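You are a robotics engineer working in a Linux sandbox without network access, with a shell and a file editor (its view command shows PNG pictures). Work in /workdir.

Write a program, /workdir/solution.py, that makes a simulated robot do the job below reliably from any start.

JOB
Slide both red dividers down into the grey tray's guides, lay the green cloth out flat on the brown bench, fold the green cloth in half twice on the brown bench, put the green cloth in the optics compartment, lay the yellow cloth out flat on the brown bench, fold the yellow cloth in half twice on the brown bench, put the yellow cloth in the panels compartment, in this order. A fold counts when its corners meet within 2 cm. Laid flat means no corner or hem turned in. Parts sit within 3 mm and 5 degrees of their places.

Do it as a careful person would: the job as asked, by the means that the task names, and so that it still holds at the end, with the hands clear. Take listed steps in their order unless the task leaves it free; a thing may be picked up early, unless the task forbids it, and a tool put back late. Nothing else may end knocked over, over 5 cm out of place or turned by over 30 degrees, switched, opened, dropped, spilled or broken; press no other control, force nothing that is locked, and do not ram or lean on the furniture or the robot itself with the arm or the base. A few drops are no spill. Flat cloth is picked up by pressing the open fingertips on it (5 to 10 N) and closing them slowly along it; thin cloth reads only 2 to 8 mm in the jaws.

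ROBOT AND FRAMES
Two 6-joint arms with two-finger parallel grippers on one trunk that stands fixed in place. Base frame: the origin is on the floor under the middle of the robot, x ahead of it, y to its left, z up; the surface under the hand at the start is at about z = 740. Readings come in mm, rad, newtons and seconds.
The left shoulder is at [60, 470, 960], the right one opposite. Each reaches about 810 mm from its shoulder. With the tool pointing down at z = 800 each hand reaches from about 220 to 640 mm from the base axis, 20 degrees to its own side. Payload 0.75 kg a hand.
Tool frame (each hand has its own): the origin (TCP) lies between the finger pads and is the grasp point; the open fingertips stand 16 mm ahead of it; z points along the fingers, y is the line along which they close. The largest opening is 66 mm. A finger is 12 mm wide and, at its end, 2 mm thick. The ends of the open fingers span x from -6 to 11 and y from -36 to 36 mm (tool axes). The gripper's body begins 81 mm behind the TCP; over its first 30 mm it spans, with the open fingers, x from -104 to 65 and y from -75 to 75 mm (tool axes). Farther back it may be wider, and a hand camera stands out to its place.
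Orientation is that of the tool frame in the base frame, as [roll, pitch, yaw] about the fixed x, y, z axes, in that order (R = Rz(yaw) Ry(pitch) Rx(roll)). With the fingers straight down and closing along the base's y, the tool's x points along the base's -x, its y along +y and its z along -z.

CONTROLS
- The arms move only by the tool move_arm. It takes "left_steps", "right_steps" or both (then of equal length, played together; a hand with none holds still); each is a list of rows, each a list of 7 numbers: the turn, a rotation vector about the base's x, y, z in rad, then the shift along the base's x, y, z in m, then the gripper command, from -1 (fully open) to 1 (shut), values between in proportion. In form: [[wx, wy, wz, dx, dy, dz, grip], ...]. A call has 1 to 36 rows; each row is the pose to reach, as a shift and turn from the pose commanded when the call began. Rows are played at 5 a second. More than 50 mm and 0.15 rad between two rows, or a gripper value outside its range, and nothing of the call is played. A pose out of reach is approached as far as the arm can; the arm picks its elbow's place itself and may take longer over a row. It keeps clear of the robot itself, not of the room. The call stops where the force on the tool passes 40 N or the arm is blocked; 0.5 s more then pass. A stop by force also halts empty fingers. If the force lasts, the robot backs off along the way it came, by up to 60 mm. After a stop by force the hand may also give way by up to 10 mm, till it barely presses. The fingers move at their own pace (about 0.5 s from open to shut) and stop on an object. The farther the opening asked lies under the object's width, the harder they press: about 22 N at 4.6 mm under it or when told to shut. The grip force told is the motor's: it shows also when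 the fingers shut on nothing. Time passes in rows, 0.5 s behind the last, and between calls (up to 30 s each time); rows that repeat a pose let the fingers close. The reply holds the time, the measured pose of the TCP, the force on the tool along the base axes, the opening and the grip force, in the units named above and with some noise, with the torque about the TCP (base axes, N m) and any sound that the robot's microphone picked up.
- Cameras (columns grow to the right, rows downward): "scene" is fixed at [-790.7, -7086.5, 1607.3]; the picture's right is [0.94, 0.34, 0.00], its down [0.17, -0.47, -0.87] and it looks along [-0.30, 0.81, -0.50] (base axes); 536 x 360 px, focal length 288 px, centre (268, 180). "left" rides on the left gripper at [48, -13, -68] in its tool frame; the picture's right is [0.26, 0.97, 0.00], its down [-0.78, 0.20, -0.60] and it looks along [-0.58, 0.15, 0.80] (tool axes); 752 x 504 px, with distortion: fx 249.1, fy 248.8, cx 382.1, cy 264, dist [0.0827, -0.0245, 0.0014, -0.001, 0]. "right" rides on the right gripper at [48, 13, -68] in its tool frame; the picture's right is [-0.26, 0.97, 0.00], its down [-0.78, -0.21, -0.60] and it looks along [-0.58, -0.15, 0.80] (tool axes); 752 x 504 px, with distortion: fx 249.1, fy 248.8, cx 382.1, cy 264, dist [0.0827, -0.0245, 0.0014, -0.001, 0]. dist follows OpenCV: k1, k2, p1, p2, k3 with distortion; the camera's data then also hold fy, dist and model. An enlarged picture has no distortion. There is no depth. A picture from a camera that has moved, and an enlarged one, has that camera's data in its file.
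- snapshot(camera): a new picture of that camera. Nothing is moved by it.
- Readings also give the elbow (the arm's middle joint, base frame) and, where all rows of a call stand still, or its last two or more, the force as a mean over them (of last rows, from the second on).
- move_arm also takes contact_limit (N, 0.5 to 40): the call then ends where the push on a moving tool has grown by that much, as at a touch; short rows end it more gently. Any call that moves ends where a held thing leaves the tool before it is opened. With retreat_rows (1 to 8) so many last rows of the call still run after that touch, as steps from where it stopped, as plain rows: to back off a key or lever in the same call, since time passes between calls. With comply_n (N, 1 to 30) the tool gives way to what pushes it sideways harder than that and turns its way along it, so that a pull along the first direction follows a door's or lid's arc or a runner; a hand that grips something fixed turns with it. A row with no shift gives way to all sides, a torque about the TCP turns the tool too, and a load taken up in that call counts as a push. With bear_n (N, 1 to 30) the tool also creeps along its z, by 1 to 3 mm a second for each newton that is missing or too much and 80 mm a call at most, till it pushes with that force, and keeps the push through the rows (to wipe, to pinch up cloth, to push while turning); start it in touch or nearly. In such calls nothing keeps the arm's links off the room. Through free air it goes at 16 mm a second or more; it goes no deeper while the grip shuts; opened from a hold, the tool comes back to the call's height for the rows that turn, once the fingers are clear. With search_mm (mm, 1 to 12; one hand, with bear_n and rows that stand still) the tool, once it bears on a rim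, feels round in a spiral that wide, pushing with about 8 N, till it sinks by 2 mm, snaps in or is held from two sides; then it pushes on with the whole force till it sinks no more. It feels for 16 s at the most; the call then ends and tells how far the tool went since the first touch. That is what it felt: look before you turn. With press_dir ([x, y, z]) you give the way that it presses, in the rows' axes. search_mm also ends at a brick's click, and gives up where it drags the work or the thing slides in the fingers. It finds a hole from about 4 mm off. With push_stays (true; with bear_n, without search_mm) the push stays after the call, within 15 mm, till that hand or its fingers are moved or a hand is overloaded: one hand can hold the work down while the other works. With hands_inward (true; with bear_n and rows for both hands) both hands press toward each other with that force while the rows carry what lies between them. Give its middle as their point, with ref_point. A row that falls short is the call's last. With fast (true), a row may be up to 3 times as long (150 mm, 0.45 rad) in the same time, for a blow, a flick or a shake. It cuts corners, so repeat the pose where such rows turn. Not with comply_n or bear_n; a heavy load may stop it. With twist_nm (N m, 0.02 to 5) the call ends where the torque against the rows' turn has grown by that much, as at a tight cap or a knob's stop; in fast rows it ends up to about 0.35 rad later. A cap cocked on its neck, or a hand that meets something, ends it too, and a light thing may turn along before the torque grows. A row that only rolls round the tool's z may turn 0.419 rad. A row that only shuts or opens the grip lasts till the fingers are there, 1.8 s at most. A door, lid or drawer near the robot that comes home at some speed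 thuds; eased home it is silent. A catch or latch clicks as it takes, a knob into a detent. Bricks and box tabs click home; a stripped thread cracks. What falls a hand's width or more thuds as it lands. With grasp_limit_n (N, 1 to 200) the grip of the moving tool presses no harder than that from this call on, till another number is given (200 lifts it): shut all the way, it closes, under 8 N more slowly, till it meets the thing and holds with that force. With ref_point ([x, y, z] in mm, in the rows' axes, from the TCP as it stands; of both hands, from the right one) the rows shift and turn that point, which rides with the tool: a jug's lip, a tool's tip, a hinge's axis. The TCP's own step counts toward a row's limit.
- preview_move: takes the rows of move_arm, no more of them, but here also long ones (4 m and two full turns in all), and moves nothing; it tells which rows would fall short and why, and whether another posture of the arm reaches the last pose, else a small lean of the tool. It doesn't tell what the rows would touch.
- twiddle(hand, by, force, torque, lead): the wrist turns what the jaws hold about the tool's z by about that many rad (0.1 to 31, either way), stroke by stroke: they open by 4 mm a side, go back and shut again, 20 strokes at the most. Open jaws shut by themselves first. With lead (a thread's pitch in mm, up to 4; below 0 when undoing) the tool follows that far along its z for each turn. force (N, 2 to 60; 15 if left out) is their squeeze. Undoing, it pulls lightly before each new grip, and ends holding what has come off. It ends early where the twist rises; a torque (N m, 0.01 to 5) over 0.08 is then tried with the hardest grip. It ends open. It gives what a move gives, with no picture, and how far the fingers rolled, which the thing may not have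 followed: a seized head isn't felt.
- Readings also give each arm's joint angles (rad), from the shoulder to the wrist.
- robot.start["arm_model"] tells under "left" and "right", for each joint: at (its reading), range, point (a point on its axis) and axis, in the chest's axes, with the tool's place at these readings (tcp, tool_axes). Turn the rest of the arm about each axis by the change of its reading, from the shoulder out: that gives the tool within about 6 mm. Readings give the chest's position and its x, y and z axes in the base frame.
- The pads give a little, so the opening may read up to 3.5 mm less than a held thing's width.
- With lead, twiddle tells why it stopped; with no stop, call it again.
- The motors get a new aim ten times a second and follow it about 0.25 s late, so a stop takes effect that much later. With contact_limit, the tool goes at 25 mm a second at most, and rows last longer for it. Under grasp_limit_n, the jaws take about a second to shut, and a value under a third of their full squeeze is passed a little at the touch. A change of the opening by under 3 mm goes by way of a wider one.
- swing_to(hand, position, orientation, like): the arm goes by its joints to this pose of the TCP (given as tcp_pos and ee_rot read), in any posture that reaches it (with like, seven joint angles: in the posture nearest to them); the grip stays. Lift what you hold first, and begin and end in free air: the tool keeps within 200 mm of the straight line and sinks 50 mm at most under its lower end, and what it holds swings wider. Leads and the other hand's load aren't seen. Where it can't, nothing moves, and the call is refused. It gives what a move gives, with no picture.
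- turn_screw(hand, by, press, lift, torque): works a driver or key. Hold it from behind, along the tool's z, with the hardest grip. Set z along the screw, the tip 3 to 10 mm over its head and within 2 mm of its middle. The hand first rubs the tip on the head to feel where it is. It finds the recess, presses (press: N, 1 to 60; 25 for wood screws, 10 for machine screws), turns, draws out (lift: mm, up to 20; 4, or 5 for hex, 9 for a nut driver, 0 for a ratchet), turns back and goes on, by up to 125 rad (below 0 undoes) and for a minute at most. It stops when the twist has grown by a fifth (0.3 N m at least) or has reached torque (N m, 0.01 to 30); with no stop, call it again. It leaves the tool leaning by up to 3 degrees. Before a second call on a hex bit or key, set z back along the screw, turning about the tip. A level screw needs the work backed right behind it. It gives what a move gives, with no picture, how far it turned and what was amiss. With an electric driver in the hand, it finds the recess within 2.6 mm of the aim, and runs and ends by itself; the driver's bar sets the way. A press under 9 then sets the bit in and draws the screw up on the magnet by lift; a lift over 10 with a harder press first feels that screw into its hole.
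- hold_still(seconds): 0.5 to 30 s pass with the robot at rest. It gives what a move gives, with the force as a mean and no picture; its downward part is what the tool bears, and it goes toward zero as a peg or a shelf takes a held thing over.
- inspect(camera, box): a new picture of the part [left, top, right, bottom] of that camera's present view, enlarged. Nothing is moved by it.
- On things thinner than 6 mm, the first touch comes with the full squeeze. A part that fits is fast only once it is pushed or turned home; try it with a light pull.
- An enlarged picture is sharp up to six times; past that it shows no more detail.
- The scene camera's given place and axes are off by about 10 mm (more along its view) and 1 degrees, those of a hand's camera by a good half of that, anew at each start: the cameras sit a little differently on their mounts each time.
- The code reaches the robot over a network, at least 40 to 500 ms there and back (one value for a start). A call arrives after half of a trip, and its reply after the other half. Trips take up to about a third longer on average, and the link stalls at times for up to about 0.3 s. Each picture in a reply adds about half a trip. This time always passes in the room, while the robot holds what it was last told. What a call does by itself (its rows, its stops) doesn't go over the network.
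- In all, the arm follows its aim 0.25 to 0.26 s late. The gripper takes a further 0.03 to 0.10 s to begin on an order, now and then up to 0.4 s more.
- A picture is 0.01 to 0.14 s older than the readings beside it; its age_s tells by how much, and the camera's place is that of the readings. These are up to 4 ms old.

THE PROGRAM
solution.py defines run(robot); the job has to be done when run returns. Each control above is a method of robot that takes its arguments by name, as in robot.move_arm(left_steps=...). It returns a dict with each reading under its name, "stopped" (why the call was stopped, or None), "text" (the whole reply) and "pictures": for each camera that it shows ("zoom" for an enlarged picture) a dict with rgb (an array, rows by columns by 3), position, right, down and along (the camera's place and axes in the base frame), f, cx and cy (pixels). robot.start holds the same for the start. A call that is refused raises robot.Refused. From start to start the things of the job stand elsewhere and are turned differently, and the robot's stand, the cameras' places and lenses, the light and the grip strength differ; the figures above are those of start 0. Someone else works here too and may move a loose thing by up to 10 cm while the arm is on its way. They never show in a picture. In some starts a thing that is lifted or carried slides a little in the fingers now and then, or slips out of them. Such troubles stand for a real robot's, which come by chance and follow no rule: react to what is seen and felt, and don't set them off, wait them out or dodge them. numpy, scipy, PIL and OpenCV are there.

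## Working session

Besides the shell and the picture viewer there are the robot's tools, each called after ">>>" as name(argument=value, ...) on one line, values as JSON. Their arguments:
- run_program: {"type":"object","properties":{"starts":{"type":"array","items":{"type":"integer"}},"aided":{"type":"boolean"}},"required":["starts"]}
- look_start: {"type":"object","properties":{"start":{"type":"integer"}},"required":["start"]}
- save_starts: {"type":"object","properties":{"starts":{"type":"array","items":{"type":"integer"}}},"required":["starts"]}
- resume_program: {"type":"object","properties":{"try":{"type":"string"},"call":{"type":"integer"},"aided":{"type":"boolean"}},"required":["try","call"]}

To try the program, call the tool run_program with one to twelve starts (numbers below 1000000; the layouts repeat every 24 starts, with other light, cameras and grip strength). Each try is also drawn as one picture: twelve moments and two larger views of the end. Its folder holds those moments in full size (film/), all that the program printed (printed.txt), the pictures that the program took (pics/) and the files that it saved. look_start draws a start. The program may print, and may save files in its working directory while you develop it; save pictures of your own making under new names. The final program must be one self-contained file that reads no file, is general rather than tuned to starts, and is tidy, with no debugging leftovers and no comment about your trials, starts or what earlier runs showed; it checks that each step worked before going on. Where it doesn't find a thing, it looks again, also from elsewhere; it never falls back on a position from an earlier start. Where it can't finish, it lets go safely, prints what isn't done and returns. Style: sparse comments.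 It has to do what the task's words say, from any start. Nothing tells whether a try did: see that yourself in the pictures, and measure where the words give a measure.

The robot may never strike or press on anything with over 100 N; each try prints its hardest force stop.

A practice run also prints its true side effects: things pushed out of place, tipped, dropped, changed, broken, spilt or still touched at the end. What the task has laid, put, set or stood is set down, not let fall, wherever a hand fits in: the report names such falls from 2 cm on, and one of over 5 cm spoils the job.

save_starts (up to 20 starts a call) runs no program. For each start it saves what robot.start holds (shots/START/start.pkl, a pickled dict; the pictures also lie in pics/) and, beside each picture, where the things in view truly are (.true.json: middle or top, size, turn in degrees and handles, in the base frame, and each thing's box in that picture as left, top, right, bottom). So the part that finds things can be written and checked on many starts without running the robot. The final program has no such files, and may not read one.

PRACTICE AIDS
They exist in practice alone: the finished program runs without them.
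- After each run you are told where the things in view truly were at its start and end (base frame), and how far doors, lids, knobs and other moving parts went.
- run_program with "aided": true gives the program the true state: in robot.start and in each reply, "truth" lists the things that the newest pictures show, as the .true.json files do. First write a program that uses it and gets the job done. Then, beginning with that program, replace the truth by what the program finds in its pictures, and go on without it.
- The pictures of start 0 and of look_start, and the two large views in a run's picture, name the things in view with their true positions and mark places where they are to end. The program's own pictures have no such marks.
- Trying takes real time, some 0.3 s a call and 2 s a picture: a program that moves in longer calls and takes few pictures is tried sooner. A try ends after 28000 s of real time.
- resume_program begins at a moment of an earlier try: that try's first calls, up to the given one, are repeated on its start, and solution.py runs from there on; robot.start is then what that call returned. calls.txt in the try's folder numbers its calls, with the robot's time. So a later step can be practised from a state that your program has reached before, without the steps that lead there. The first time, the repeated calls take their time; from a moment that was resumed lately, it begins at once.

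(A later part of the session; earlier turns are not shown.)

```bash
cd /workdir && cat src/p5_dividers.py src/p6_insert.py
```

```text
GRIP_INSET = 48.0
GRIP_DEPTH = 22.0


def red_edges(view):
    image, masks = view.colours()[0], view.masks()
    points, normals = edge_points(masks["red"], image[..., 0] - 1.25 * image[..., 1], 2)
    outside = points + 4 * normals
    keep = ~sample(view.fingers(3) | masks["green"] | masks["yellow"], outside)
    return view.edges(points[keep], normals[keep])


def red_share(box, views):
    """The share of the box that shows red, of what no finger hides."""
    inner = np.array([[x, y, z] for x in np.linspace(-0.93, 0.93, 15) for y in (-0.4, 0.4) for z in (-0.7, 0, 0.7)])
    red = seen = 0
    for view in views:
        pixels = view.project(box.centre + (inner * box.half) @ box.R.T)
        masks = view.masks()
        clear = view.shows(pixels) & ~sample(view.fingers(3) | masks["green"] | masks["yellow"], pixels)
        red, seen = red + sample(masks["red"], pixels)[clear].sum(), seen + clear.sum()
    return red / max(seen, 20)


def stands(box):
    return abs(box.R[2, 2]) > 0.94


def find_dividers(views, bench):
    """The dividers that the views show, standing or lying, as boxes."""
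    plan = Plan(bench.centre, np.ptp(bench.corners(), axis=0)[:2] / 2, 3)
    heights = (8, 22, 38, 55)
    red, seen = np.zeros((2, len(heights)) + plan.xy.shape[:2])
    for view in views:
        masks = view.masks()
        clear = ~(view.fingers(3) | masks["green"] | masks["yellow"])
        for i, height in enumerate(heights):
            laid = plan.lookup(view, height)
            red[i] += laid(masks["red"])
            seen[i] += laid(clear)
    filled = (red >= 0.7 * seen) & (red >= 1)
    sights = [(red_edges(view), view.p, view.R) for view in views]
    standing, flat = np.eye(3), rot(vec(np.pi / 2, 0, 0))
    found = []
    for cases, least in (([(filled[:3].all(0), standing, 22)], 0.88),
                         ([(filled[0], flat, 7), (filled[1], flat, 24), (filled[2], flat, 40),
                           (filled[1:3].all(0), standing, 30), (filled[2:].all(0), standing, 52)], 0.7)):
        boxes = [fit_box(guess, sights, [15, 6, 6, 0.3, 0.1, 0.1], (0.06, 0.03, 0.015, 0.008, 0.005))[0]
                 for footprint, *pose in cases for guess in divider_guesses(plan, footprint, *pose)]
        boxes = [box for box in boxes if red_share(box, views) > 0.8]
        while boxes and len(found) < 2:
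            support, share, box = max(((*explained(box, sights), box) for box in boxes), key=lambda fit: fit[0] * fit[1] ** 2)
            trace("candidate", box.centre, box.R[2], support, share)  #dbg
            boxes.remove(box)
            if support > 40 and share > least and all(norm(other.centre - box.centre) > 25 for other in found):
                found.append(box)
                sights = [(edges.without(box.corners()[box.outline(p)], p, R, 0.012), p, R) for edges, p, R in sights]
        if len(found) == 2:
            break
    trace("dividers", [(b.centre, round(np.degrees(heading(b.R[:, 0])), 1), round(b.R[2, 2], 2)) for b in found])  #dbg
    return found


def divider_guesses(plan, footprint, posture, height):
    for blob in blobs(footprint, 60)[:3]:
        xy = plan.xy[blob]
        for _ in range(2):
            if len(xy) >= 60:
                centre, yaw, reach = longest_strip(xy, 2 * np.abs(posture[1]) @ DIVIDER_HALF)
                for along in (reach[0] + DIVIDER_HALF[0], reach[1] - DIVIDER_HALF[0]):
                    guess = Box(raised(centre + direction(yaw) * along, height), rot_z(yaw) @ posture, DIVIDER_HALF)
                    yield guess
                xy = xy[guess.clearance(xy) > 8]


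def explained(box, sights):
    """How many edge points lie right on a box's outline, and their share of those round it."""
    counts = [sum(len(edges.match(box.corners()[box.outline(p)], p, R, tolerance)[0]) for edges, p, R in sights)
              for tolerance in (0.005, 0.04)]
    return counts[0], counts[0] / max(counts[1], 1)


def longest_strip(xy, width):
    """The middle, heading and ends of the strip of this width that holds most of the points."""
    best = (0,)
    for yaw in np.arange(0, np.pi, 0.03):
        side = np.sort(xy @ across(direction(yaw)))
        counts = np.searchsorted(side, side + width) - np.arange(len(side))
        if counts.max() > best[0]:
            best = counts.max(), yaw, side[counts.argmax()] + width / 2
    _, yaw, side = best
    inside = xy[np.abs(xy @ across(direction(yaw)) - side) <= width / 2 + 0.1]
    along = (inside - inside.mean(0)) @ direction(yaw)
    return inside.mean(0), yaw, (along.min(), along.max())


def cloth_near(views, points, radius=14):
    """Whether most views that show the surroundings of one of these points show cloth there."""
    ring = points[:, None, :2] + radius * direction(np.arange(8) * np.pi / 4)
    cloth = seen = 0
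    for view in views:
        pixels, masks = view.project(raised(ring, 6)), view.masks()
        shown = [sample(mask, pixels) & view.shows(pixels) for mask in (masks["green"] | masks["yellow"], masks["wood"])]
        cloth, seen = cloth + shown[0], seen + (shown[0] | shown[1])
    return bool((cloth > 0.75 * seen).any())
CARRY_HEIGHT = 57.0
GUIDE_HEIGHT = 29.0
ROUNDS = 5
# Steps into the guides: shift along, and place and depth of the leading lower edge; roll.
ENTRY = [(0, -4, 5, 0.27), (2.5, -4, 5.5, 0.27), (-2.5, -3.5, 6, 0.27), (0, -2, 6.5, 0.27), (0, 3.5, 9, 0.27),
         (0, 2, 13, 0.1), (0, 0, 16, 0)]


def in_hand(box, pose):
    return Box((box.centre - pose[0]) @ pose[1], pose[1].T @ box.R, box.half)


def in_world(held, pose):
    return Box(pose[0] + pose[1] @ held.centre, pose[1] @ held.R, held.half)


def hand_for(held, box):
    """The hand's pose that puts the held thing where this box is."""
    R = box.R @ held.R.T
    return box.centre - R @ held.centre, R


def upright(xy, yaw, foot=0.0):
    return Box(raised(xy, foot + DIVIDER_HALF[2]), rot_z(yaw), DIVIDER_HALF)


def ends(box):
    return box.centre + np.outer([1, -1], box.R[:, 0]) * DIVIDER_HALF[0]


def gap_to(box, other):
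    return min(norm(ends(box) - ends(other)).max(), norm(ends(box) - ends(other)[::-1]).max())


def in_guides(box, slot, height=2.5):
    """Whether a divider stands in this slot with neither end more than this above its seat."""
    along, aside, above = np.abs(slot.local(ends(box))).max(0)
    return stands(box) and along < DIVIDER_HALF[0] + 7 and aside < 8 and above < height


class DividerWork:
    def __init__(self, cell, views):
        self.cell, self.held = cell, None
        self.take_stock(views)

    def slot(self, side):
        tray = self.cell.scene.tray
        return upright(tray.centre + side * SLOT_OFFSET * tray.R[:, 0], heading(tray.R[:, 1]), TRAY_FLOOR - BENCH_Z)

    def take_stock(self, views):
        self.views = views
        found = find_dividers(views, self.cell.scene.bench)
        self.empty = [side for side in (1, -1) if not any(in_guides(box, self.slot(side), 3.5) for box in found)]
        self.loose = [box for box in found if not any(in_guides(box, self.slot(side), 3.5) for side in (1, -1))]

    def run(self):
        for _ in range(ROUNDS):
            try:
                if self.empty:
                    self.advance()
                if not self.empty:
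                    return
            except Failure as failure:
                trace("FAIL", failure)  #dbg
                self.recover()
        raise Failure("the dividers aren't both in their guides")

    def recover(self):
        for arm in self.cell.arms:
            if self.held and arm.opening == 0 and arm.width > 7:
                self.cell.move({arm: [(raised(arm.tip, CARRY_HEIGHT + 25), arm.pose[1])]}, step=12)
                with suppress(Failure):
                    self.set_aside(arm)
        self.held = None
        self.cell.let_go()
        self.take_stock(self.cell.look_round())

    def advance(self):
        """Puts one divider in, or brings it to where the right hand can take it."""
        cell = self.cell
        for arm in (cell.right, cell.left):
            grips = [(grip[0], box) for box in self.loose if stands(box) for grip in [self.grip(arm, box)] if grip]
            if grips:
                break
        else:
            raise Failure("no divider can be taken")
        self.pick(arm, min(grips, key=lambda option: option[0])[1])
        if arm is cell.right:
            self.insert(arm, self.empty[0])
        else:
            self.set_aside(arm)

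    def grip(self, arm, box):
        """Cost, tip and orientation of the plainest way to take a standing divider, or None."""
        axis, options = unit(box.R[:2, 0]), []
        others = [other for other in self.loose if other is not box]
        if self.cell.scene.tray.clearance(box.centre) > -20:
            others.append(self.cell.scene.tray)
        for way in (axis, -axis):
            for inset in (GRIP_INSET, 32, 68, 88, 18):
                tip = box.centre - np.r_[way, 0] * (DIVIDER_HALF[0] - inset) + UP * (DIVIDER_HALF[2] - GRIP_DEPTH)
                fingers = tip[:2] + np.outer([-18, 18], across(way))
                room = min([other.clearance(fingers).min() for other in others] + [30])
                cost = abs(inset - GRIP_INSET) / 80 + max(0, 20 - room) / 8 + 2 * cloth_near(self.views, fingers)
                options += [(cost + abs(along) + 3 * abs(aside), tip, heading(way), along * way + aside * across(way))
                            for along in np.arange(-3, 4) * 0.15 for aside in np.arange(-3, 4) * 0.1
                            if abs(aside) < 0.25 or arm is self.cell.left]
        for cost, tip, yaw, lean in sorted(options, key=lambda option: option[0]):
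            R = tool_rotation(yaw, lean)
            if arm.ease(tip + 70 * UP, R) > 0 and min(arm.ease(tip + h * UP, R, exact=True) for h in (0, 70)) > 0.2:
                return cost, tip, R
        return None

    def refit(self, box, view, spread):
        found, support = fit_box(box, [(red_edges(view), view.p, view.R)], spread, (0.12, 0.06, 0.03, 0.015, 0.008, 0.004))
        share = red_share(found, [view])
        trace("refit", box.local(found.centre), np.degrees(rotvec(box.R.T @ found.R)), support, share)  #dbg
        trace_box(view, box, found)  #dbg
        if support.sum() < 30 or share < 0.8:
            raise Failure("the divider isn't where it should be")
        return found

    def pick(self, arm, box):
        cell = self.cell
        self.loose.remove(box)
        for _ in range(3):
            grip = self.grip(arm, box)
            if grip is None:
                raise Failure("the divider is out of reach")
            _, tip, R = grip
            cell.go({arm: (tip + 50 * UP, R, 44), cell.other(arm): cell.rest_pose(cell.other(arm))}, rest=1)
            before, box = box, self.refit(box, cell.snap(arm), [10, 10, 1.5, 0.01, 0.02, 0.1])
            if gap_to(before, box) < 8:
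                break
        tip = box.centre + box.R[:, 0] * box.local(tip)[0] + UP * (DIVIDER_HALF[2] - GRIP_DEPTH)
        if not cell.move({arm: [(tip + 30 * UP, R, 34), (tip, R)]}, step=12, rest=1):
            raise Failure("the fingers met something over the divider")
        cell.set_opening({arm: 0}, rows=3)
        trace("grasp", arm.name, arm.width, arm.tip - tip, yaw_and_lean(R)[1], box.local(tip))  #dbg
        if not 7 < arm.width < 16:
            raise Failure("the fingers missed the divider")
        held = in_hand(box, arm.pose)
        side, along = vec(0, np.sign(held.R[1, 1]), 0), unit(held.R[:, 0] * [1, 0, 1])
        self.held = Box(held.centre * [1, 0, 1], np.stack([along, side, np.cross(along, side)], 1), DIVIDER_HALF)
        lift = max(CARRY_HEIGHT + BENCH_Z - box.corners()[:, 2].min(), 20)
        cell.move({arm: [(tip + lift * UP, R)]}, step=14, rest=1)
        if self.check_hold(arm).corners()[:, 2].min() < BENCH_Z + 20:
            raise Failure("the divider didn't come up")

    def carry(self, arm, boxes, **options):
        return self.cell.move({arm: [hand_for(self.held, box) for box in boxes]}, rest=1, **options)

    def check_hold(self, arm, view=None):
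        """Measures how the divider sits in the fingers, and gives its place."""
        if arm.width < 7:
            raise Failure("the divider slipped out")
        view = view or self.cell.snap(arm)
        seen = self.refit(in_world(self.held, arm.pose), view, [8, 0.7, 6, 0.06, 0.12, 0.008])
        self.held = in_hand(seen, arm.pose)
        trace("held", self.held.centre, "world", seen.centre, np.degrees(rotvec(seen.R)), [(t["centre"], t["yaw"], t["tilt"]) for t in truth("divider")])  #dbg
        return seen

    def half_turn(self, arm, place):
        """No turn or a half turn of the place, whichever the hand takes better."""
        def merit(turn):
            tip, R = hand_for(self.held, place.moved(UP * CARRY_HEIGHT, turn))
            return 6 * min(arm.ease(tip, R), 0.6) - abs(arm.joints(tip - R @ TIP, R)[0][5] - arm.q[5]) / 2

        return max((0 * UP, np.pi * UP), key=merit)

    def insert(self, arm, side):
        cell = self.cell
        turn = self.half_turn(arm, self.slot(side))
        for _ in range(6):
            self.carry(arm, [self.slot(side).moved(UP * (CARRY_HEIGHT - 4), turn)], step=28)
            view = cell.snap(arm)
            self.check_hold(arm, view)
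            if cell.scene.track_tray([view]) < 10 and self.enter(arm, self.slot(side).moved(0, turn)):
                break
        else:
            raise Failure("the divider doesn't go into its guides")
        for _ in range(3):
            here = in_world(self.held, arm.pose)
            self.carry(arm, [upright(here.centre, heading(here.R[:, 0]), TRAY_FLOOR - BENCH_Z - 2)], step=5)
            if in_guides(self.check_hold(arm), self.slot(side), 1.8):
                break
        else:
            raise Failure("the divider doesn't reach the tray's floor")
        seen, view = self.release(arm, in_world(self.held, arm.pose))
        cell.scene.track_tray([view])
        trace("seated", self.slot(side).local(ends(seen)))  #dbg
        if not in_guides(seen, self.slot(side)):
            raise Failure("the divider didn't stay in its guides")
        self.empty.remove(side)

    def enter(self, arm, slot):
        """Dips one lower edge into the guides, slides it up to their ribs and rights the divider."""
        inward = np.sign((arm.shoulder - slot.centre) @ slot.R[:, 1])
        edge = DIVIDER_HALF * [0, inward, -1]

        def place(along, aside, depth, roll):
            R = slot.R @ rot(vec(-inward * roll, 0, 0))
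            return Box(slot.centre + slot.R @ (edge + [along, inward * aside, GUIDE_HEIGHT - depth]) - R @ edge, R, slot.half)

        over = place(0, ENTRY[0][1], -6, ENTRY[0][3])
        self.carry(arm, [over.moved(8 * UP), over], step=10, turn=0.08)
        self.cell.settle({arm: hand_for(self.held, over)}, within=1.3, tries=2)
        trace("over", over.local(in_world(self.held, arm.pose).centre))  #dbg
        free = self.carry(arm, [place(*step) for step in ENTRY], step=3.5, turn=0.05)
        trace("entered", slot.local(ends(in_world(self.held, arm.pose))), arm.force)  #dbg
        if in_guides(self.check_hold(arm), slot, GUIDE_HEIGHT - 5) and free:
            return True
        self.cell.move({arm: [(arm.tip + 28 * UP, arm.pose[1])]}, step=10)
        return False

    def release(self, arm, place):
        cell = self.cell
        cell.set_opening({arm: 28}, rows=2)
        cell.move({arm: [(arm.tip + 35 * UP, arm.pose[1]), (arm.tip + 75 * UP, arm.pose[1], 50)]}, step=18, rest=1)
        self.held, view = None, cell.snap(arm)
        return self.refit(place, view, [3, 3, 4, 0.03, 0.05, 0.03]), view

    def set_aside(self, arm):
        """Stands the held divider on a free place that both hands reach."""
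        cell, options = self.cell, []
        for x in range(300, 561, 20):
            for y in range(-120, 121, 20):
                for yaw in np.arange(-3, 3) * np.pi / 3 + np.pi / 2:
                    points = vec(x, y) + np.outer(np.linspace(-90, 90, 7), direction(yaw))
                    room = min([other.clearance(points).min() for other in self.loose + [cell.scene.tray]]
                               + [-cell.scene.bench.clearance(points).max(), 45])
                    far = norm(points[2:5] - cell.right.shoulder[:2]).min()
                    options.append((max(far, 560) - 6 * room + 20 * abs(np.cos(yaw)), yaw, points))
        for _, yaw, points in sorted(options, key=lambda option: option[0]):
            place = upright(points[3], yaw)
            if min(arm.ease(*hand_for(self.held, place.moved(UP * h))) for h in (0, CARRY_HEIGHT)) > 0.3 \
                    and not cloth_near(self.views, points):
                break
        else:
            raise Failure("there is no place for the divider")
        self.carry(arm, [place.moved(UP * CARRY_HEIGHT)], step=28)
        self.check_hold(arm)
        self.carry(arm, [place.moved(UP * 10)], step=15)
        self.carry(arm, [place.moved(-UP * 2)], step=4)
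        self.loose.append(self.release(arm, place)[0])
```

```bash
cd /workdir && cat src/p3_survey.py dev/dbg.py dev/build.py dev/rec.py dev/x3.py dev/sol.py dev/mont.py; ls runs; ls runs/015_start14 | head -50
```

```text
# Tip position (y to the arm's own side), yaw from the arm's bearing toward its side, outward lean.
SURVEY_POSES = [(330, 250, 1050, 0.5, -0.3), (330, 420, 1000, -1.3, -0.1), (480, 330, 900, -1.7, 0.25),
                (560, 200, 900, -0.6, 0.45), (520, 170, 960, 1.3, 0.3), (400, 150, 880, 2.2, 0.0),
                (340, 170, 900, -0.7, 0.0), (430, 300, 980, 1.7, -0.1), (330, 250, 1040, -0.4, -0.25)]


def fit_mount(arm, views):
    """Finds where the camera sits on the hand, from the outline of the open fingers."""
    brightness = np.percentile([view.colours()[3] for view in views], 75, axis=0).astype(np.float32)
    dark = opened(brightness < 0.55 * np.median(brightness[60:200, 250:500]), 1)
    edges = views[0].edges(*edge_points(dark, -brightness, 1))
    segments = finger_segments(np.median([view.width for view in views]))
    p0, R0 = arm.told_mount

    def mount(x):
        return p0 + x[:3], R0 @ rot(x[3:])

    best = (0, None)
    for depth in (0, -10, 10):
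        x = np.r_[R0[:, 2] * depth, 0, 0, 0]
        for tolerance in (0.15, 0.1, 0.06, 0.03, 0.015, 0.007):
            rays, which = edges.match(segments, *mount(x), tolerance)
            x = robust_fit(lambda y: edge_misses(rays, which, segments, *mount(y)), x, [6, 6, 9] + [0.008] * 3,
                           tolerance / 5, weight=evened(which))
        support = np.minimum(np.bincount(edges.match(segments, *mount(x), 0.004)[1], minlength=6), 40)
        if support.sum() > best[0] and (support > 5).sum() >= 5:
            best = support.sum(), x
    if best[1] is None:
        raise Failure(f"the {arm.name} camera doesn't show its fingers")
    arm.mount = mount(best[1])
    arm.errors[15:] = np.r_[R0.T @ best[1][:3], best[1][3:]]
    trace("mount", arm.name, best)  #dbg


def woodiness(plan, views, height, kinds):
    """From 1 where a cell shows these kinds to -1 where it shows grey; nearer views count more."""
    wood, grey = np.zeros((2,) + plan.xy.shape[:2])
    for view in views:
        masks, laid = view.masks(), plan.lookup(view, height)
        weight = (300 / norm(raised(plan.xy) - view.p)) ** 4
        wood += weight * laid(np.any([masks[kind] for kind in kinds], axis=0))
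        grey += weight * laid(masks["grey"])
    return (wood - grey) / (wood + grey + 1e-9)


class Scene:
    """The bench and the tray, fitted together with both arms' errors."""

    def __init__(self, arms, views):
        self.arms, self.sights = arms, []
        for arm in arms:
            fit_mount(arm, [view for view in views if view.arm is arm])
        self.priors = [np.r_[np.zeros(15), arm.errors[15:]] for arm in arms]
        for view in views:
            view.place()
            self.add(view)
        self.sketch(views)
        self.refine((0.25, 0.18, 0.12, 0.08, 0.05, 0.03, 0.015, 0.008, 0.005))

    def add(self, view):
        self.sights.append((view.arm, view.posture, view.told, view.wood_edges()))

    def sketch(self, views):
        plan = Plan((550, 0), (600, 1100), 5)
        tops = blobs(opened(woodiness(plan, views, 0, ("wood", "green", "yellow", "red")) > 0, 2), 4000)
        if not tops:
            raise Failure("the bench isn't in sight")
        centre, yaw, half = rectangle(plan.xy[tops[0]])
        self.bench = Box(raised(centre, -15), rot_z(yaw), np.r_[half, 15])
        self.tray = self.sketch_tray(views)

    def sketch_tray(self, views):
        """The tray-sized patch of the bench that shows most grey, with most wood round it."""
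        plan = Plan(self.bench.centre, np.ptp(self.bench.corners(), axis=0)[:2] / 2, 6)
        wood = woodiness(plan, views, TRAY_HALF[2], ("wood",)) * (self.bench.clearance(plan.xy) < -15)
        offsets, best = Plan((0, 0), 246, 6).xy, (-np.inf,)
        for yaw in np.arange(-15, 15) * np.pi / 30:
            gap = Box(np.zeros(3), rot_z(yaw), TRAY_HALF).clearance(offsets)
            score = cv2.filter2D(wood, -1, (gap < 30) - 2.0 * (gap < 0), borderType=cv2.BORDER_CONSTANT)
            if score.max() > best[0]:
                best = score.max(), plan.xy.reshape(-1, 2)[score.argmax()], yaw
        return Box(raised(best[1], TRAY_HALF[2]), rot_z(best[2]), TRAY_HALF)

    def track_tray(self, views, guess=None):
        """Measures the tray anew, as it is loose; tells how far it has moved."""
        sights = [(view.wood_edges().without(self.bench.corners()[self.bench.outline(view.p)], view.p, view.R, 0.015),
                   view.p, view.R) for view in views]
        tray, support = fit_box(guess or self.tray, sights, [30, 30, 0.01, 1e-4, 1e-4, 0.1],
                                (0.3, 0.2, 0.12, 0.06, 0.03, 0.015, 0.008), hollow=True)
        share = support.sum() / max(sum(len(edges.rays) for edges, _, _ in sights), 1)
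        moved = norm(tray.corners() - self.tray.corners()).max()
        trace("tray", tray.centre, np.degrees(heading(tray.R[:, 0])), support[support > 0], share, moved, [(t["centre"], t["yaw"]) for t in truth("cloth tray")])  #dbg
        if (support >= 4).sum() < 2 or share < 0.5:
            raise Failure("the tray isn't where it was")
        self.tray = tray
        return moved

    def refine(self, tolerances=(0.01, 0.005)):
        size = len(ERROR_SPREAD)
        for tolerance in tolerances:
            groups, weights = [], []
            for arm in self.arms:
                sights = [sight[1:] for sight in self.sights if sight[0] is arm]
                posture = [np.array(part) for part in zip(*(sight[0] for sight in sights))]
                told = [np.array(part) for part in zip(*(sight[1] for sight in sights))]
                rays, pairs, owners = [], [], []
                for i, (p, R) in enumerate(zip(*arm.true_camera(posture, *told, arm.errors))):
                    outline = np.vstack([self.bench.outline(p), self.tray.outline(p)[:, ::-1] + 8])
                    corners = np.vstack([self.bench.corners(), self.tray.corners()])
                    found, which = sights[i][2].match(corners[outline], p, R, tolerance)
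                    rays.append(found)
                    pairs.append(outline[which])
                    owners.append(np.full(len(which), i))
                    weights.append(evened(which, 5))
                groups.append((arm, posture, told, np.vstack(rays), np.vstack(pairs), np.concatenate(owners)))

            def boxes(x):
                bench = self.bench.moved(np.r_[x[:2], 0], UP * x[2])
                bench.half[:2] += x[3:5]
                return bench, self.tray.moved(np.r_[x[5:7], 0], UP * x[7])

            def residuals(x):
                corners, misses = np.vstack([box.corners() for box in boxes(x[2 * size:])]), []
                for errors, (arm, posture, told, rays, pairs, owners) in zip(np.split(x[:2 * size], 2), groups):
                    p, R = arm.true_camera(posture, *told, errors)
                    planes = unit(np.cross(corners[pairs[:, 0]] - p[owners], corners[pairs[:, 1]] - p[owners]))
                    misses.append((apply(R[owners], rays) * planes).sum(1))
                return np.concatenate(misses)

            x = robust_fit(residuals, np.r_[self.arms[0].errors, self.arms[1].errors, np.zeros(8)],
                           np.r_[ERROR_SPREAD, ERROR_SPREAD, 80, 80, 0.2, 80, 80, 80, 80, 0.2], tolerance / 4,
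                           np.r_[self.priors[0], self.priors[1], np.zeros(8)], np.concatenate(weights), steps=2)
            self.misfit = np.median(np.abs(residuals(x)))
            self.support = sum(len(group[3]) for group in groups) / sum(len(sight[3].rays) for sight in self.sights)
            self.bench, self.tray = boxes(x[2 * size:])
            self.arms[0].errors, self.arms[1].errors = np.split(x[:2 * size], 2)
        trace("scene", self.bench.centre, self.bench.half, heading(self.bench.R[:, 0]), self.tray.centre, heading(self.tray.R[:, 0]), "px", self.misfit * 250, self.support)  #dbg
import pickle as _pk, time as _tm, os as _os
np.set_printoptions(precision=2, suppress=True, linewidth=200)
_LOG = {"t": 0.0, "n": 0, "t0": _tm.time(), "pics": 0, "out": None, "truth": None}
def trace(*a):
    if _LOG["out"] is None: _LOG["out"] = open(_os.environ.get("TRACE", "out.txt"), "a")
    print(f"[{_LOG['t']:.0f}s c{_LOG['n']} r{_tm.time()-_LOG['t0']:.0f}]", *[round(float(x), 2) if isinstance(x, (float, np.floating)) else x for x in a], file=_LOG["out"], flush=True)
def _rec(*a):
    with open("rec.pkl", "ab") as f: _pk.dump(a, f)
def trace_call(steps, options):
    _rec("call", steps, options)
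def trace_reply(m, reply):
    _LOG["t"] = reply["time_s"]; _LOG["n"] += 1
    _rec("reply", {k: v for k, v in reply.items() if k != "pictures"})
    if reply["stopped"]: trace("STOP", reply["stopped"][:110])
    for line in reply["text"].splitlines():
        if "sound" in line or "heard" in line or "short" in line or "reach" in line: trace("TEXT", line[:200])
def trace_view(view, reply, tag):
    _LOG["n"] += 1; _LOG["pics"] += 1; _LOG["truth"] = reply.get("truth")
    view.id = _LOG["n"]
    _rec("view", _LOG["n"], tag, view.arm.name, dict(K=view.K, dist=view.dist, told=view.told, p=view.p, R=view.R, q=view.arm.q, width=view.width, mount=view.arm.mount), reply.get("truth"))
def truth(name):
    return [t for t in _LOG["truth"] or [] if t["name"] == name]
def trace_image(name, im):
    cv2.imwrite(f"d_{_LOG['n']:04d}_{name}.png", im)
def trace_box(view, *boxes):
    im = view.rgb[..., ::-1].copy()
    for box, col in zip(boxes[::-1], [(0, 255, 0), (255, 200, 0)]):
        c = box.corners()
        for i, j in box.outline(view.p):
            px = view.project(np.linspace(c[i], c[j], 20)); cv2.polylines(im, [np.rint(px * 16).astype(np.int32)], False, col, 1, cv2.LINE_AA, 4)
    cv2.imwrite(f"d_{_LOG['n']:04d}_box.jpg", im)
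import sys,glob,re
def build(final=False,extra=None,upto=None):
    parts=sorted(glob.glob('/workdir/src/p*.py'))
    txt=[open(p).read().rstrip()+'\n' for p in parts]
    if final:
        s='\n\n'.join(txt)
        return ''.join(l for l in s.splitlines(True) if not l.rstrip().endswith('#dbg'))
    s='\n\n'.join(txt)+'\n\n'+open('/workdir/dev/dbg.py').read()
    for e in extra or []: s+='\n\n'+open(e).read()
    if extra: s+='\n\n_run=run\ndef run(robot):\n    import traceback\n    try: _run(robot)\n    except Exception as e: trace("CRASH",traceback.format_exc()); print("CRASH",repr(e)[:100])\n'
    return s
if __name__=='__main__':
    a=sys.argv[1:]
    s=build('--final' in a,[x for x in a if not x.startswith('--')])
    compile(s,'solution.py','exec'); open('/workdir/solution.py','w').write(s); print('built',len(s.splitlines()),'lines')
import pickle, glob, os, numpy as np, cv2
def load(d):
    f=open(f'/workdir/runs/{d}/rec.pkl','rb'); R=[]
    while True:
        try: R.append(pickle.load(f))
        except EOFError: break
    return R
def start(n): return pickle.load(open(f'/workdir/shots/{n%24}/start.pkl','rb'))
def views(d,G):
    """recorded views as View objects; G = globals of sol"""
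    st=int(d.split('start')[1]); S=start(st)
    V=[r for r in load(d) if r[0]=='view']
    P=[p for p in sorted(glob.glob(f'/workdir/runs/{d}/pics/*.png'),key=lambda p:int(os.path.basename(p).split('_')[0])) if int(os.path.basename(p).split('_')[0])>0 and 'scene' not in os.path.basename(p)]
    if len(P)!=len(V): print('pics',len(P),'views',len(V))
    out=[]
    for r,p in zip(V,P[-len(V):] if len(P)>len(V) else P):
        v=G['View'].__new__(G['View']); a=G['Arm'](r[3],S); a.mount=r[4]['mount']; a.q=r[4]['q']
        v.known_masks=None; v.arm=a; v.file=p; v.id=r[1]; v.tag=r[2]; v.truth=r[5]
        for k,x in r[4].items(): setattr(v,k,x)
        v.rgb=cv2.imread(p)[...,::-1].copy(); out.append(v)
    return out
def tile(ims,cols,w=None,out='/tmp/a.png'):
    if w: ims=[cv2.resize(i,(w,int(w*i.shape[0]/i.shape[1])),interpolation=cv2.INTER_AREA) for i in ims]
    H=max(i.shape[0] for i in ims); W=max(i.shape[1] for i in ims)
    ims=[np.pad(i,((0,H-i.shape[0]),(0,W-i.shape[1]),(0,0))) for i in ims]
    while len(ims)%cols: ims.append(np.zeros_like(ims[0]))
    cv2.imwrite(out,np.vstack([np.hstack(ims[i:i+cols]) for i in range(0,len(ims),cols)]))
def run(robot):
    c=Cell(robot); views=c.survey()
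    DividerWork(c,[views[i] for i in (0,1,8,9,14,15,16,17)]).run()
    c.let_go(); c.snap(c.right)
    trace('END',c.scene.tray.centre,[(t["centre"], t["yaw"], t["tilt"]) for t in truth("divider")+truth('cloth tray')])
import os; os.environ.setdefault('TRACE','/tmp/tr.txt'); open(os.environ['TRACE'],'w').close()
import build as _b
open('/tmp/_sol.py','w').write(_b.build())
exec(compile(open('/tmp/_sol.py').read(),'/tmp/_sol.py','exec'))
__all__=[k for k in globals() if not k.startswith('__')]
import sys,glob,cv2,numpy as np,os
def mont(files,out='/tmp/a.png',cols=3,w=600):
    ims=[]
    for f in files:
        im=cv2.imread(f); h=int(w*504/752)
        k=min(w/im.shape[1],h/im.shape[0]); im=cv2.resize(im,None,fx=k,fy=k,interpolation=cv2.INTER_AREA)
        c=np.zeros((h,w,3),np.uint8); c[:min(h,im.shape[0]),:min(w,im.shape[1])]=im[:h,:w]
        cv2.putText(c,os.path.basename(f)[:-4],(4,16),0,0.5,(0,0,0),3); cv2.putText(c,os.path.basename(f)[:-4],(4,16),0,0.5,(255,255,255),1); ims.append(c)
    while len(ims)%cols: ims.append(np.zeros_like(ims[0]))
    cv2.imwrite(out,np.vstack([np.hstack(ims[i:i+cols]) for i in range(0,len(ims),cols)]))
if __name__=='__main__':
    cols=int(sys.argv[1]); w=int(sys.argv[2]); mont(sys.argv[3:],cols=cols,w=w)
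002_start1
004_start0
005_start0
006_start0
006_start13
006_start3
006_start4
007_start0
007_start1
007_start11
007_start13
007_start2
007_start23
007_start3
007_start5
008_start0
008_start11
008_start13
008_start16
008_start2
008_start22
009_start0
009_start16
009_start2
010_start16
011_start0
011_start16
011_start2
012_start16
012_start2
013_start0
013_start1
013_start14
013_start16
014_start0
014_start16
015_start0
015_start14
015_start16
015_start7
calls.txt
d_0029_box.jpg
d_0033_box.jpg
d_0035_box.jpg
d_0040_box.jpg
d_0042_box.jpg
d_0044_box.jpg
d_0046_box.jpg
d_0049_box.jpg
d_0065_box.jpg
d_0067_box.jpg
d_0085_box.jpg
d_0089_box.jpg
d_0092_box.jpg
d_0108_box.jpg
d_0110_box.jpg
d_0128_box.jpg
d_0132_box.jpg
d_0135_box.jpg
film
film.png
out.txt
pics
printed.txt
rec.pkl
solution.py
```

```bash
cd /workdir && cat runs/015_start14/out.txt | cut -c1-260 | head -80
```

```text
[36s c27 r39] mount left (np.int64(204), array([-3.84,  1.09, -4.88,  0.01,  0.  , -0.  ]))
[36s c27 r39] mount right (np.int64(198), array([ 8.28,  2.85, -5.33,  0.01, -0.01, -0.  ]))
[36s c27 r41] scene [640.3  -50.93 725.  ] [600.36 349.47  15.  ] -1.57 [ 532.27 -361.09  757.  ] -0.0 px 0.09 0.9
[36s c27 r41] candidate [ 648.12 -130.75  762.07] [-0.01 -0.05  1.  ] 455 0.99
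[36s c27 r41] candidate [450.91 -53.63 761.67] [-0.   -0.03  1.  ] 232 0.99
[36s c27 r41] dividers [(array([ 648.12, -130.75,  762.07]), np.float64(73.0), np.float64(1.0)), (array([450.91, -53.63, 761.67]), np.float64(103.8), np.float64(1.0))]
[42s c29 r45] refit [-0.11  0.77 -0.81] [ 0.34 -1.08  0.1 ] [ 11   4 128 113   5  20] 1.0
[46s c31 r47] grasp right 11.4 [-2.82 -2.87 -4.9 ] [0. 0.] [-41.38  -0.    -0.  ]
[48s c33 r49] refit [1.27 0.15 3.13] [-1.25  0.56 -0.32] [14 15 86 55  0  0] 0.92
[48s c33 r49] held [-44.62   0.15  -9.09] world [449.42 -51.87 821.8 ] [ -0.03  -0.72 103.57] [([445.0, -51.0, 820.0], -77.0, 1), ([642.0, -131.0, 762.0], 73.0, 0)]
[51s c35 r52] refit [-0.13 -0.18 -0.57] [-0.04  0.49 -0.12] [ 15  16 116   4   7   0] 0.9
[51s c35 r52] held [-44.5   -0.04  -8.53] world [ 552.91 -362.92  822.73] [-0.7  -0.22 89.69] [([548.0, -362.0, 821.0], -90.0, 0), ([642.0, -131.0, 762.0], 73.0, 0)]
[51s c35 r52] tray [ 533.27 -360.42  757.  ] -0.19 [141   3  15  39] 1.0 1.22 [([527.0, -360.0, 757.0], -90.0)]
[55s c38 r56] over [-0.32  1.78 -1.11]
[59s c39 r58] entered [[ 89.85   0.68  14.99]
 [-89.15   0.5   14.81]] [-4.5 -0.4  0.1]
[59s c40 r60] refit [ 1.61 -1.35 -4.53] [-0.36 -1.85  0.89] [ 15   7 113  11   7   0] 0.94
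[59s c40 r60] held [-46.12  -1.5   -4.03] world [ 555.12 -359.33  775.87] [ 1.04 -2.06 90.73] [([549.0, -360.0, 779.0], -90.0, 1), ([642.0, -131.0, 762.0], 73.0, 0)]
[61s c42 r62] refit [ 0.54 -0.52 -1.61] [-0.12 -1.02  0.33] [ 14   7 113  16   7   0] 0.94
[61s c42 r62] held [-46.73  -2.07  -2.46] world [ 555.53 -359.21  764.  ] [ 0.96 -1.12 91.03] [([548.0, -360.0, 769.0], -90.0, 2), ([642.0, -131.0, 762.0], 73.0, 0)]
[62s c44 r64] refit [-0.21 -1.32  1.18] [-4.13 -1.31  0.05] [  9   9 118  13   7   0] 1.0
[62s c44 r64] held [-46.47  -3.35  -3.67] world [ 556.89 -359.46  764.4 ] [-2.2  -4.16 90.94] [([548.0, -360.0, 769.0], -90.0, 2), ([642.0, -131.0, 762.0], 73.0, 0)]
[63s c46 r66] refit [-0.29  1.48  2.  ] [ 0.82 -1.23 -0.36] [126  20  50   2   7   0] 1.0
[63s c46 r66] held [-46.01  -1.68  -5.48] world [ 554.98 -359.93  765.27] [ 1.51  0.13 90.6 ] [([549.0, -360.0, 769.0], -90.0, 3), ([642.0, -131.0, 762.0], 73.0, 0)]
[63s c46 r66] FAIL the divider doesn't reach the tray's floor
[71s c49 r74] refit [-3.04  0.32 -3.2 ] [-2.63 -0.25  0.13] [3 9 6 0 0 0] 0.61
[89s c63 r90] tray [ 459.79 -198.47  757.  ] 73.28 [45 27 29  1 51 48 44 13 57 34 45 39 13 10  2 37 31 55  1 23  2] 0.94 440.59 [([454.0, -198.0, 757.0], 163.0)]
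[89s c63 r91] candidate [ 647.97 -130.68  762.36] [-0.01 -0.05  1.  ] 414 0.99
[89s c63 r91] candidate [ 305.68 -111.72  751.12] [-0.02 -0.04  1.  ] 193 0.94
[89s c63 r91] dividers [(array([ 647.97, -130.68,  762.36]), np.float64(73.0), np.float64(1.0)), (array([ 305.68, -111.72,  751.12]), np.float64(78.7), np.float64(1.0))]
[93s c65 r93] refit [12.31  2.69  0.04] [-0.02 -0.05 -0.16] [  9   0   0 102   0  10] 0.96
[94s c67 r95] refit [-1.78 -0.35  0.13] [-0.14 -2.48  0.05] [ 10   5   0 110   0   9] 0.96
[98s c69 r97] grasp right 0.0 [0.79 2.68 2.98] [0. 0.] [-39.71  -0.     0.  ]
[98s c69 r97] FAIL the fingers missed the divider
[114s c83 r112] tray [ 459.84 -198.36  757.  ] 73.33 [43 26 36  2 52 47 41 13 57 34 44 40 12 11  1 36 31 55  1 23  2] 0.94 0.26 [([454.0, -198.0, 757.0], 163.0)]
[114s c83 r112] candidate [ 647.92 -130.52  762.43] [-0.   -0.05  1.  ] 431 0.99
[114s c83 r112] candidate [ 333.4  -110.36  756.48] [-0.08  0.82  0.56] 357 0.82
[114s c83 r112] candidate [ 333.32 -111.28  755.7 ] [-0.08  0.82  0.56] 353 0.82
[114s c83 r112] candidate [ 335.17 -102.37  751.35] [0.06 0.87 0.48] 354 0.8
[114s c83 r112] candidate [ 342.11 -109.6   747.61] [0.22 0.31 0.93] 148 0.47
[114s c83 r112] candidate [ 647.92 -130.52  762.43] [-0.   -0.05  1.  ] 0 0.0
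[114s c83 r113] candidate [ 334.54 -106.03  748.2 ] [ 0.01  1.   -0.09] 432 0.97
[114s c83 r113] dividers [(array([ 647.92, -130.52,  762.43]), np.float64(73.3), np.float64(1.0)), (array([ 334.54, -106.03,  748.2 ]), np.float64(80.1), np.float64(-0.09))]
[120s c85 r117] refit [-0.39  0.13  0.12] [ 0.62 -0.01 -0.42] [13 21 82  7  3  6] 1.0
[124s c87 r119] grasp right 11.4 [-2.1  -1.95 -5.58] [0.23 0.4 ] [-57.11  -0.    -0.  ]
[125s c89 r121] refit [2.   0.27 0.12] [ 0.8  -0.65  0.81] [15 42 24 34  0  0] 0.69
[125s c89 r121] FAIL the divider isn't where it should be
[130s c92 r125] refit [ 2.61 -0.23 -0.72] [ 0.49 -0.76  0.64] [16 43 23  9  1  0] 0.66
[147s c106 r144] tray [ 459.88 -198.56  757.  ] 73.28 [45 27 28  2 50 47 44 14 58 34 45 40 12 12  2 37 31 55  1 22  2] 0.94 0.34 [([454.0, -198.0, 757.0], 163.0)]
[147s c106 r144] candidate [419.91  82.67 761.59] [-0.01 -0.02  1.  ] 366 0.92
[147s c106 r144] candidate [ 318.93 -114.23  750.78] [-0.02 -0.06  1.  ] 195 0.92
[147s c106 r144] dividers [(array([419.91,  82.67, 761.59]), np.float64(30.2), np.float64(1.0)), (array([ 318.93, -114.23,  750.78]), np.float64(80.0), np.float64(1.0))]
[151s c108 r148] refit [12.62  2.23  0.02] [ 0.35 -0.14  0.07] [ 10   0   0   6 103   0] 0.98
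[152s c110 r150] refit [-2.42  0.24  0.02] [ 0.24 -1.94  0.03] [ 10   5   0 112   0  10] 0.98
[155s c112 r153] grasp right 0.0 [2.   2.78 2.75] [0. 0.] [-39.08  -0.     0.  ]
[155s c112 r153] FAIL the fingers missed the divider
[172s c126 r172] tray [ 459.81 -198.38  757.  ] 73.29 [44 27 29  2 54 47 32 13 58 34 45 39 13  6  2 37 30 50  1 23  3] 0.94 0.21 [([454.0, -198.0, 757.0], 163.0)]
[172s c126 r173] candidate [349.54 -82.81 755.29] [0.   0.81 0.59] 309 0.94
[172s c126 r173] candidate [419.93  82.64 761.52] [-0.   -0.04  1.  ] 333 0.87
[172s c126 r173] candidate [419.94  82.63 761.49] [-0.   -0.04  1.  ] 323 0.85
[172s c126 r173] candidate [ 346.44 -108.98  748.37] [0.08 0.86 0.5 ] 75 0.5
[172s c126 r173] candidate [348.25 -73.3  762.57] [-0.    0.65  0.76] 2 0.4
[172s c126 r173] candidate [419.93  82.64 761.53] [-0.   -0.04  1.  ] 334 0.87
[172s c126 r173] dividers [(array([349.54, -82.81, 755.29]), np.float64(81.6), np.float64(0.59)), (array([419.93,  82.64, 761.53]), np.float64(30.0), np.float64(1.0))]
[178s c128 r178] refit [-0.18  0.75 -0.45] [ 0.94 -0.36 -0.21] [ 15  27 101  26   0  11] 1.0
[182s c130 r180] grasp right 11.4 [ 0.42 -1.6  -2.57] [0.39 0.23] [-41.31  -0.     0.  ]
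[183s c132 r183] refit [1.15 0.18 1.16] [ 0.41 -0.87  1.  ] [19 60 24 39  1  0] 0.67
[183s c132 r183] FAIL the divider isn't where it should be
[186s c135 r185] refit [1.19 0.16 1.13] [ 0.54 -0.88  0.95] [20 60 26 40  1  0] 0.68
[203s c149 r202] tray [ 459.76 -198.35  757.  ] 73.28 [44 27 27  1 52 47 32 13 58 34 45 40 13  9  1 36 31 51  1 23  3] 0.94 0.08 [([454.0, -198.0, 757.0], 163.0)]
[203s c149 r202] candidate [ 346.71 -106.84  749.88] [0.06 0.89 0.45] 409 0.89
[203s c149 r202] candidate [401.14  79.4  761.63] [-0.01 -0.03  1.  ] 348 0.92
[203s c149 r202] dividers [(array([ 346.71, -106.84,  749.88]), np.float64(81.6), np.float64(0.45)), (array([401.14,  79.4 , 761.63]), np.float64(30.3), np.float64(1.0))]
[203s c149 r202] CRASH Traceback (most recent call last):
  File "solution.py", line 1283, in run
    try: _run(robot)
         ~~~~^^^^^^^
  File "solution.py", line 1275, in run
    DividerWork(c,[views[i] for i in (0,1,8,9,14,15,16,17)]).run()
    ~~~~~~~~~~~~~~~~~~~~~~~~~~~~~~~~~~~~~~~~~~~~~~~~~~~~~~~~~~~~^^
```

```bash
cd /workdir && cat runs/015_start16/printed.txt | cut -c1-400 | head -30; cat runs/015_start16/out.txt | cut -c1-230 | tail -32; cat shots/0/pics/000_right.true.json | head -c 2500
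```

```text
[75s c45 r75] refit [-0.02 -0.33 -0.16] [ 0.2   0.51 -0.06] [136  16 140   5   0   0] 1.0
[75s c45 r75] tray [ 532.95 -256.84  757.  ] 0.49 [114  39  41] 0.69 1.34 [([526.0, -260.0, 757.0], -90.0)]
[75s c45 r75] seated [[ 89.12  -1.18  -0.53]
 [-89.88  -1.15   0.12]]
[81s c47 r79] refit [-4.23 -0.92 -1.63] [ 0.08  1.09 -0.49] [89  4 21 18  5  2] 1.0
[86s c49 r82] grasp left 11.2 [-0.18  0.84 -3.29] [ 0.37 -0.26] [61.68 -0.   -0.  ]
[88s c51 r86] refit [1.63 0.08 1.28] [ 0.81  0.57 -0.8 ] [27  1 40  0 16 34] 0.72
[88s c51 r86] FAIL the divider isn't where it should be
[93s c54 r90] refit [ 1.84 -0.01  1.41] [ 0.72  0.46 -0.69] [28  1 41  0 16 46] 0.76
[112s c68 r107] tray [ 533.01 -256.91  757.  ] 0.44 [33  1 45  1 49 23 78  3 78 23  3 91 40 11  2 31 30 14  3 26  1 46  1 24  1] 0.66 0.27 [([526.0, -260.0, 757.0], -90.0)]
[112s c68 r107] candidate [338.99 -18.72 763.42] [ 0.03 -0.03  1.  ] 545 1.0
[112s c68 r107] candidate [ 555.45 -256.76  764.63] [ 0.01 -0.02  1.  ] 477 0.95
[112s c68 r107] dividers [(array([338.99, -18.72, 763.42]), np.float64(90.8), np.float64(1.0)), (array([ 555.45, -256.76,  764.63]), np.float64(91.2), np.float64(1.0))]
[117s c70 r110] refit [-0.61 -0.05 -1.48] [0.04 1.81 0.01] [146  16 151   6   0   0] 1.0
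[122s c72 r112] grasp right 11.2 [ 0.38  0.14 -1.2 ] [0. 0.] [-40.94   0.    -0.  ]
[124s c74 r115] refit [ 0.13  0.12 -0.05] [-0.06 -0.16  0.14] [148  33 152   9   0   0] 1.0
[124s c74 r115] held [-40.93   0.12  -1.33] world [336.48 -22.3  813.91] [ 0.2   0.55 90.98] [([548.0, -261.0, 766.0], 90.0, 0), ([332.0, -25.0, 814.0], 91.0, 1)]
[128s c76 r118] refit [-0.02  0.06  0.03] [-0.1   0.06  0.05] [151  33 154   9   0   0] 1.0
[128s c76 r118] held [-40.9    0.18  -1.37] world [ 512.92 -258.34  824.23] [ 0.05 -0.98 90.07] [([548.0, -261.0, 766.0], 90.0, 0), ([506.0, -262.0, 824.0], 90.0, 1)]
[128s c76 r118] tray [ 533.56 -256.96  757.  ] 0.45 [97  3 37] 0.65 0.56 [([526.0, -260.0, 757.0], -90.0)]
[131s c78 r121] over [ 0.77 -0.13  0.24]
[136s c79 r124] entered [[ 90.13   0.51  11.33]
 [-88.87   0.67  11.77]] [-2.5 -0.3  0.3]
[136s c80 r125] refit [-0.   -0.01  0.69] [ 0.17 -0.76 -0.15] [155  32 156   9   0   0] 1.0
[136s c80 r125] held [-40.9    0.17  -2.06] world [ 511.45 -256.37  778.38] [ 0.62 -0.58 90.29] [([548.0, -261.0, 766.0], 90.0, 0), ([505.0, -260.0, 779.0], 90.0, 1)]
[138s c82 r128] refit [-0.01  0.06 -0.  ] [ 0.16  0.03 -0.01] [153  33 155   9   0   0] 1.0
[138s c82 r128] held [-40.89   0.23  -2.06] world [ 511.82 -257.08  765.78] [ 0.33  0.01 90.28] [([548.0, -261.0, 766.0], 90.0, 0), ([505.0, -260.0, 766.0], 90.0, 0)]
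[142s c85 r132] refit [-0.11 -0.14  0.1 ] [ 0.31  0.51 -0.01] [135  14 139   6   0   0] 1.0
[142s c85 r132] tray [ 532.42 -256.96  757.  ] 0.42 [119  33  36] 0.61 1.19 [([526.0, -260.0, 757.0], -90.0)]
[142s c85 r132] seated [[ 89.42  -0.47  -0.59]
 [-89.57   0.     0.35]]
[146s c87 r135] END [ 532.42 -256.96  757.  ] [([548.0, -261.0, 766.0], 90.0, 0), ([505.0, -260.0, 766.0], 90.0, 0), ([526.0, -260.0, 757.0], -90.0, 0)]
{"time_s": 0.0, "things": [{"name": "divider", "centre": [439.0, 32.0, 762.0], "size": [179.0, 12.0, 44.0], "yaw": -54.0, "tilt": 0, "foot_top_z": [740.0, 784.0], "box": [410, 146, 512, 258]}, {"name": "divider", "centre": [332.0, -16.0, 762.0], "size": [179.0, 12.0, 44.0], "yaw": 86.0, "tilt": 0, "foot_top_z": [740.0, 784.0], "box": [329, 114, 478, 177]}, {"name": "green cloth", "centre": [424.0, 390.0, 760.0], "corners": [[363.0, 345.0, 754.0], [472.0, 311.0, 743.0], [512.0, 434.0, 744.0], [399.0, 474.0, 743.0]], "top_z": 794.0, "own_corners": [[414.0, 370.0, 741.0], [377.0, 331.0, 744.0], [416.0, 279.0, 756.0], [491.0, 452.0, 741.0]], "lies_open": 0.3, "box": [657, 23, 821, 167]}, {"name": "brown bench", "top": [635.0, 50.0, 740.0], "size": [1180.0, 680.0], "yaw": -90.0}, {"name": "yellow cloth", "centre": [626.0, 289.0, 758.0], "corners": [[574.0, 374.0, 743.0], [645.0, 192.0, 741.0], [685.0, 252.0, 747.0], [618.0, 392.0, 741.0]], "top_z": 795.0, "own_corners": [[574.0, 374.0, 743.0], [599.0, 297.0, 741.0], [616.0, 204.0, 741.0], [611.0, 346.0, 760.0]], "lies_open": 0.22}, {"name": "panels compartment", "top": [639.0, -260.0, 744.0], "size": [176.0, 166.0], "yaw": -90.0}, {"name": "cloth tray", "centre": [527.0, -260.0, 757.0], "size": [188.0, 402.0, 34.0], "yaw": -90.0, "tilt": 0, "foot_top_z": [740.0, 774.0], "box": [176, 174, 389, 362]}]}
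```

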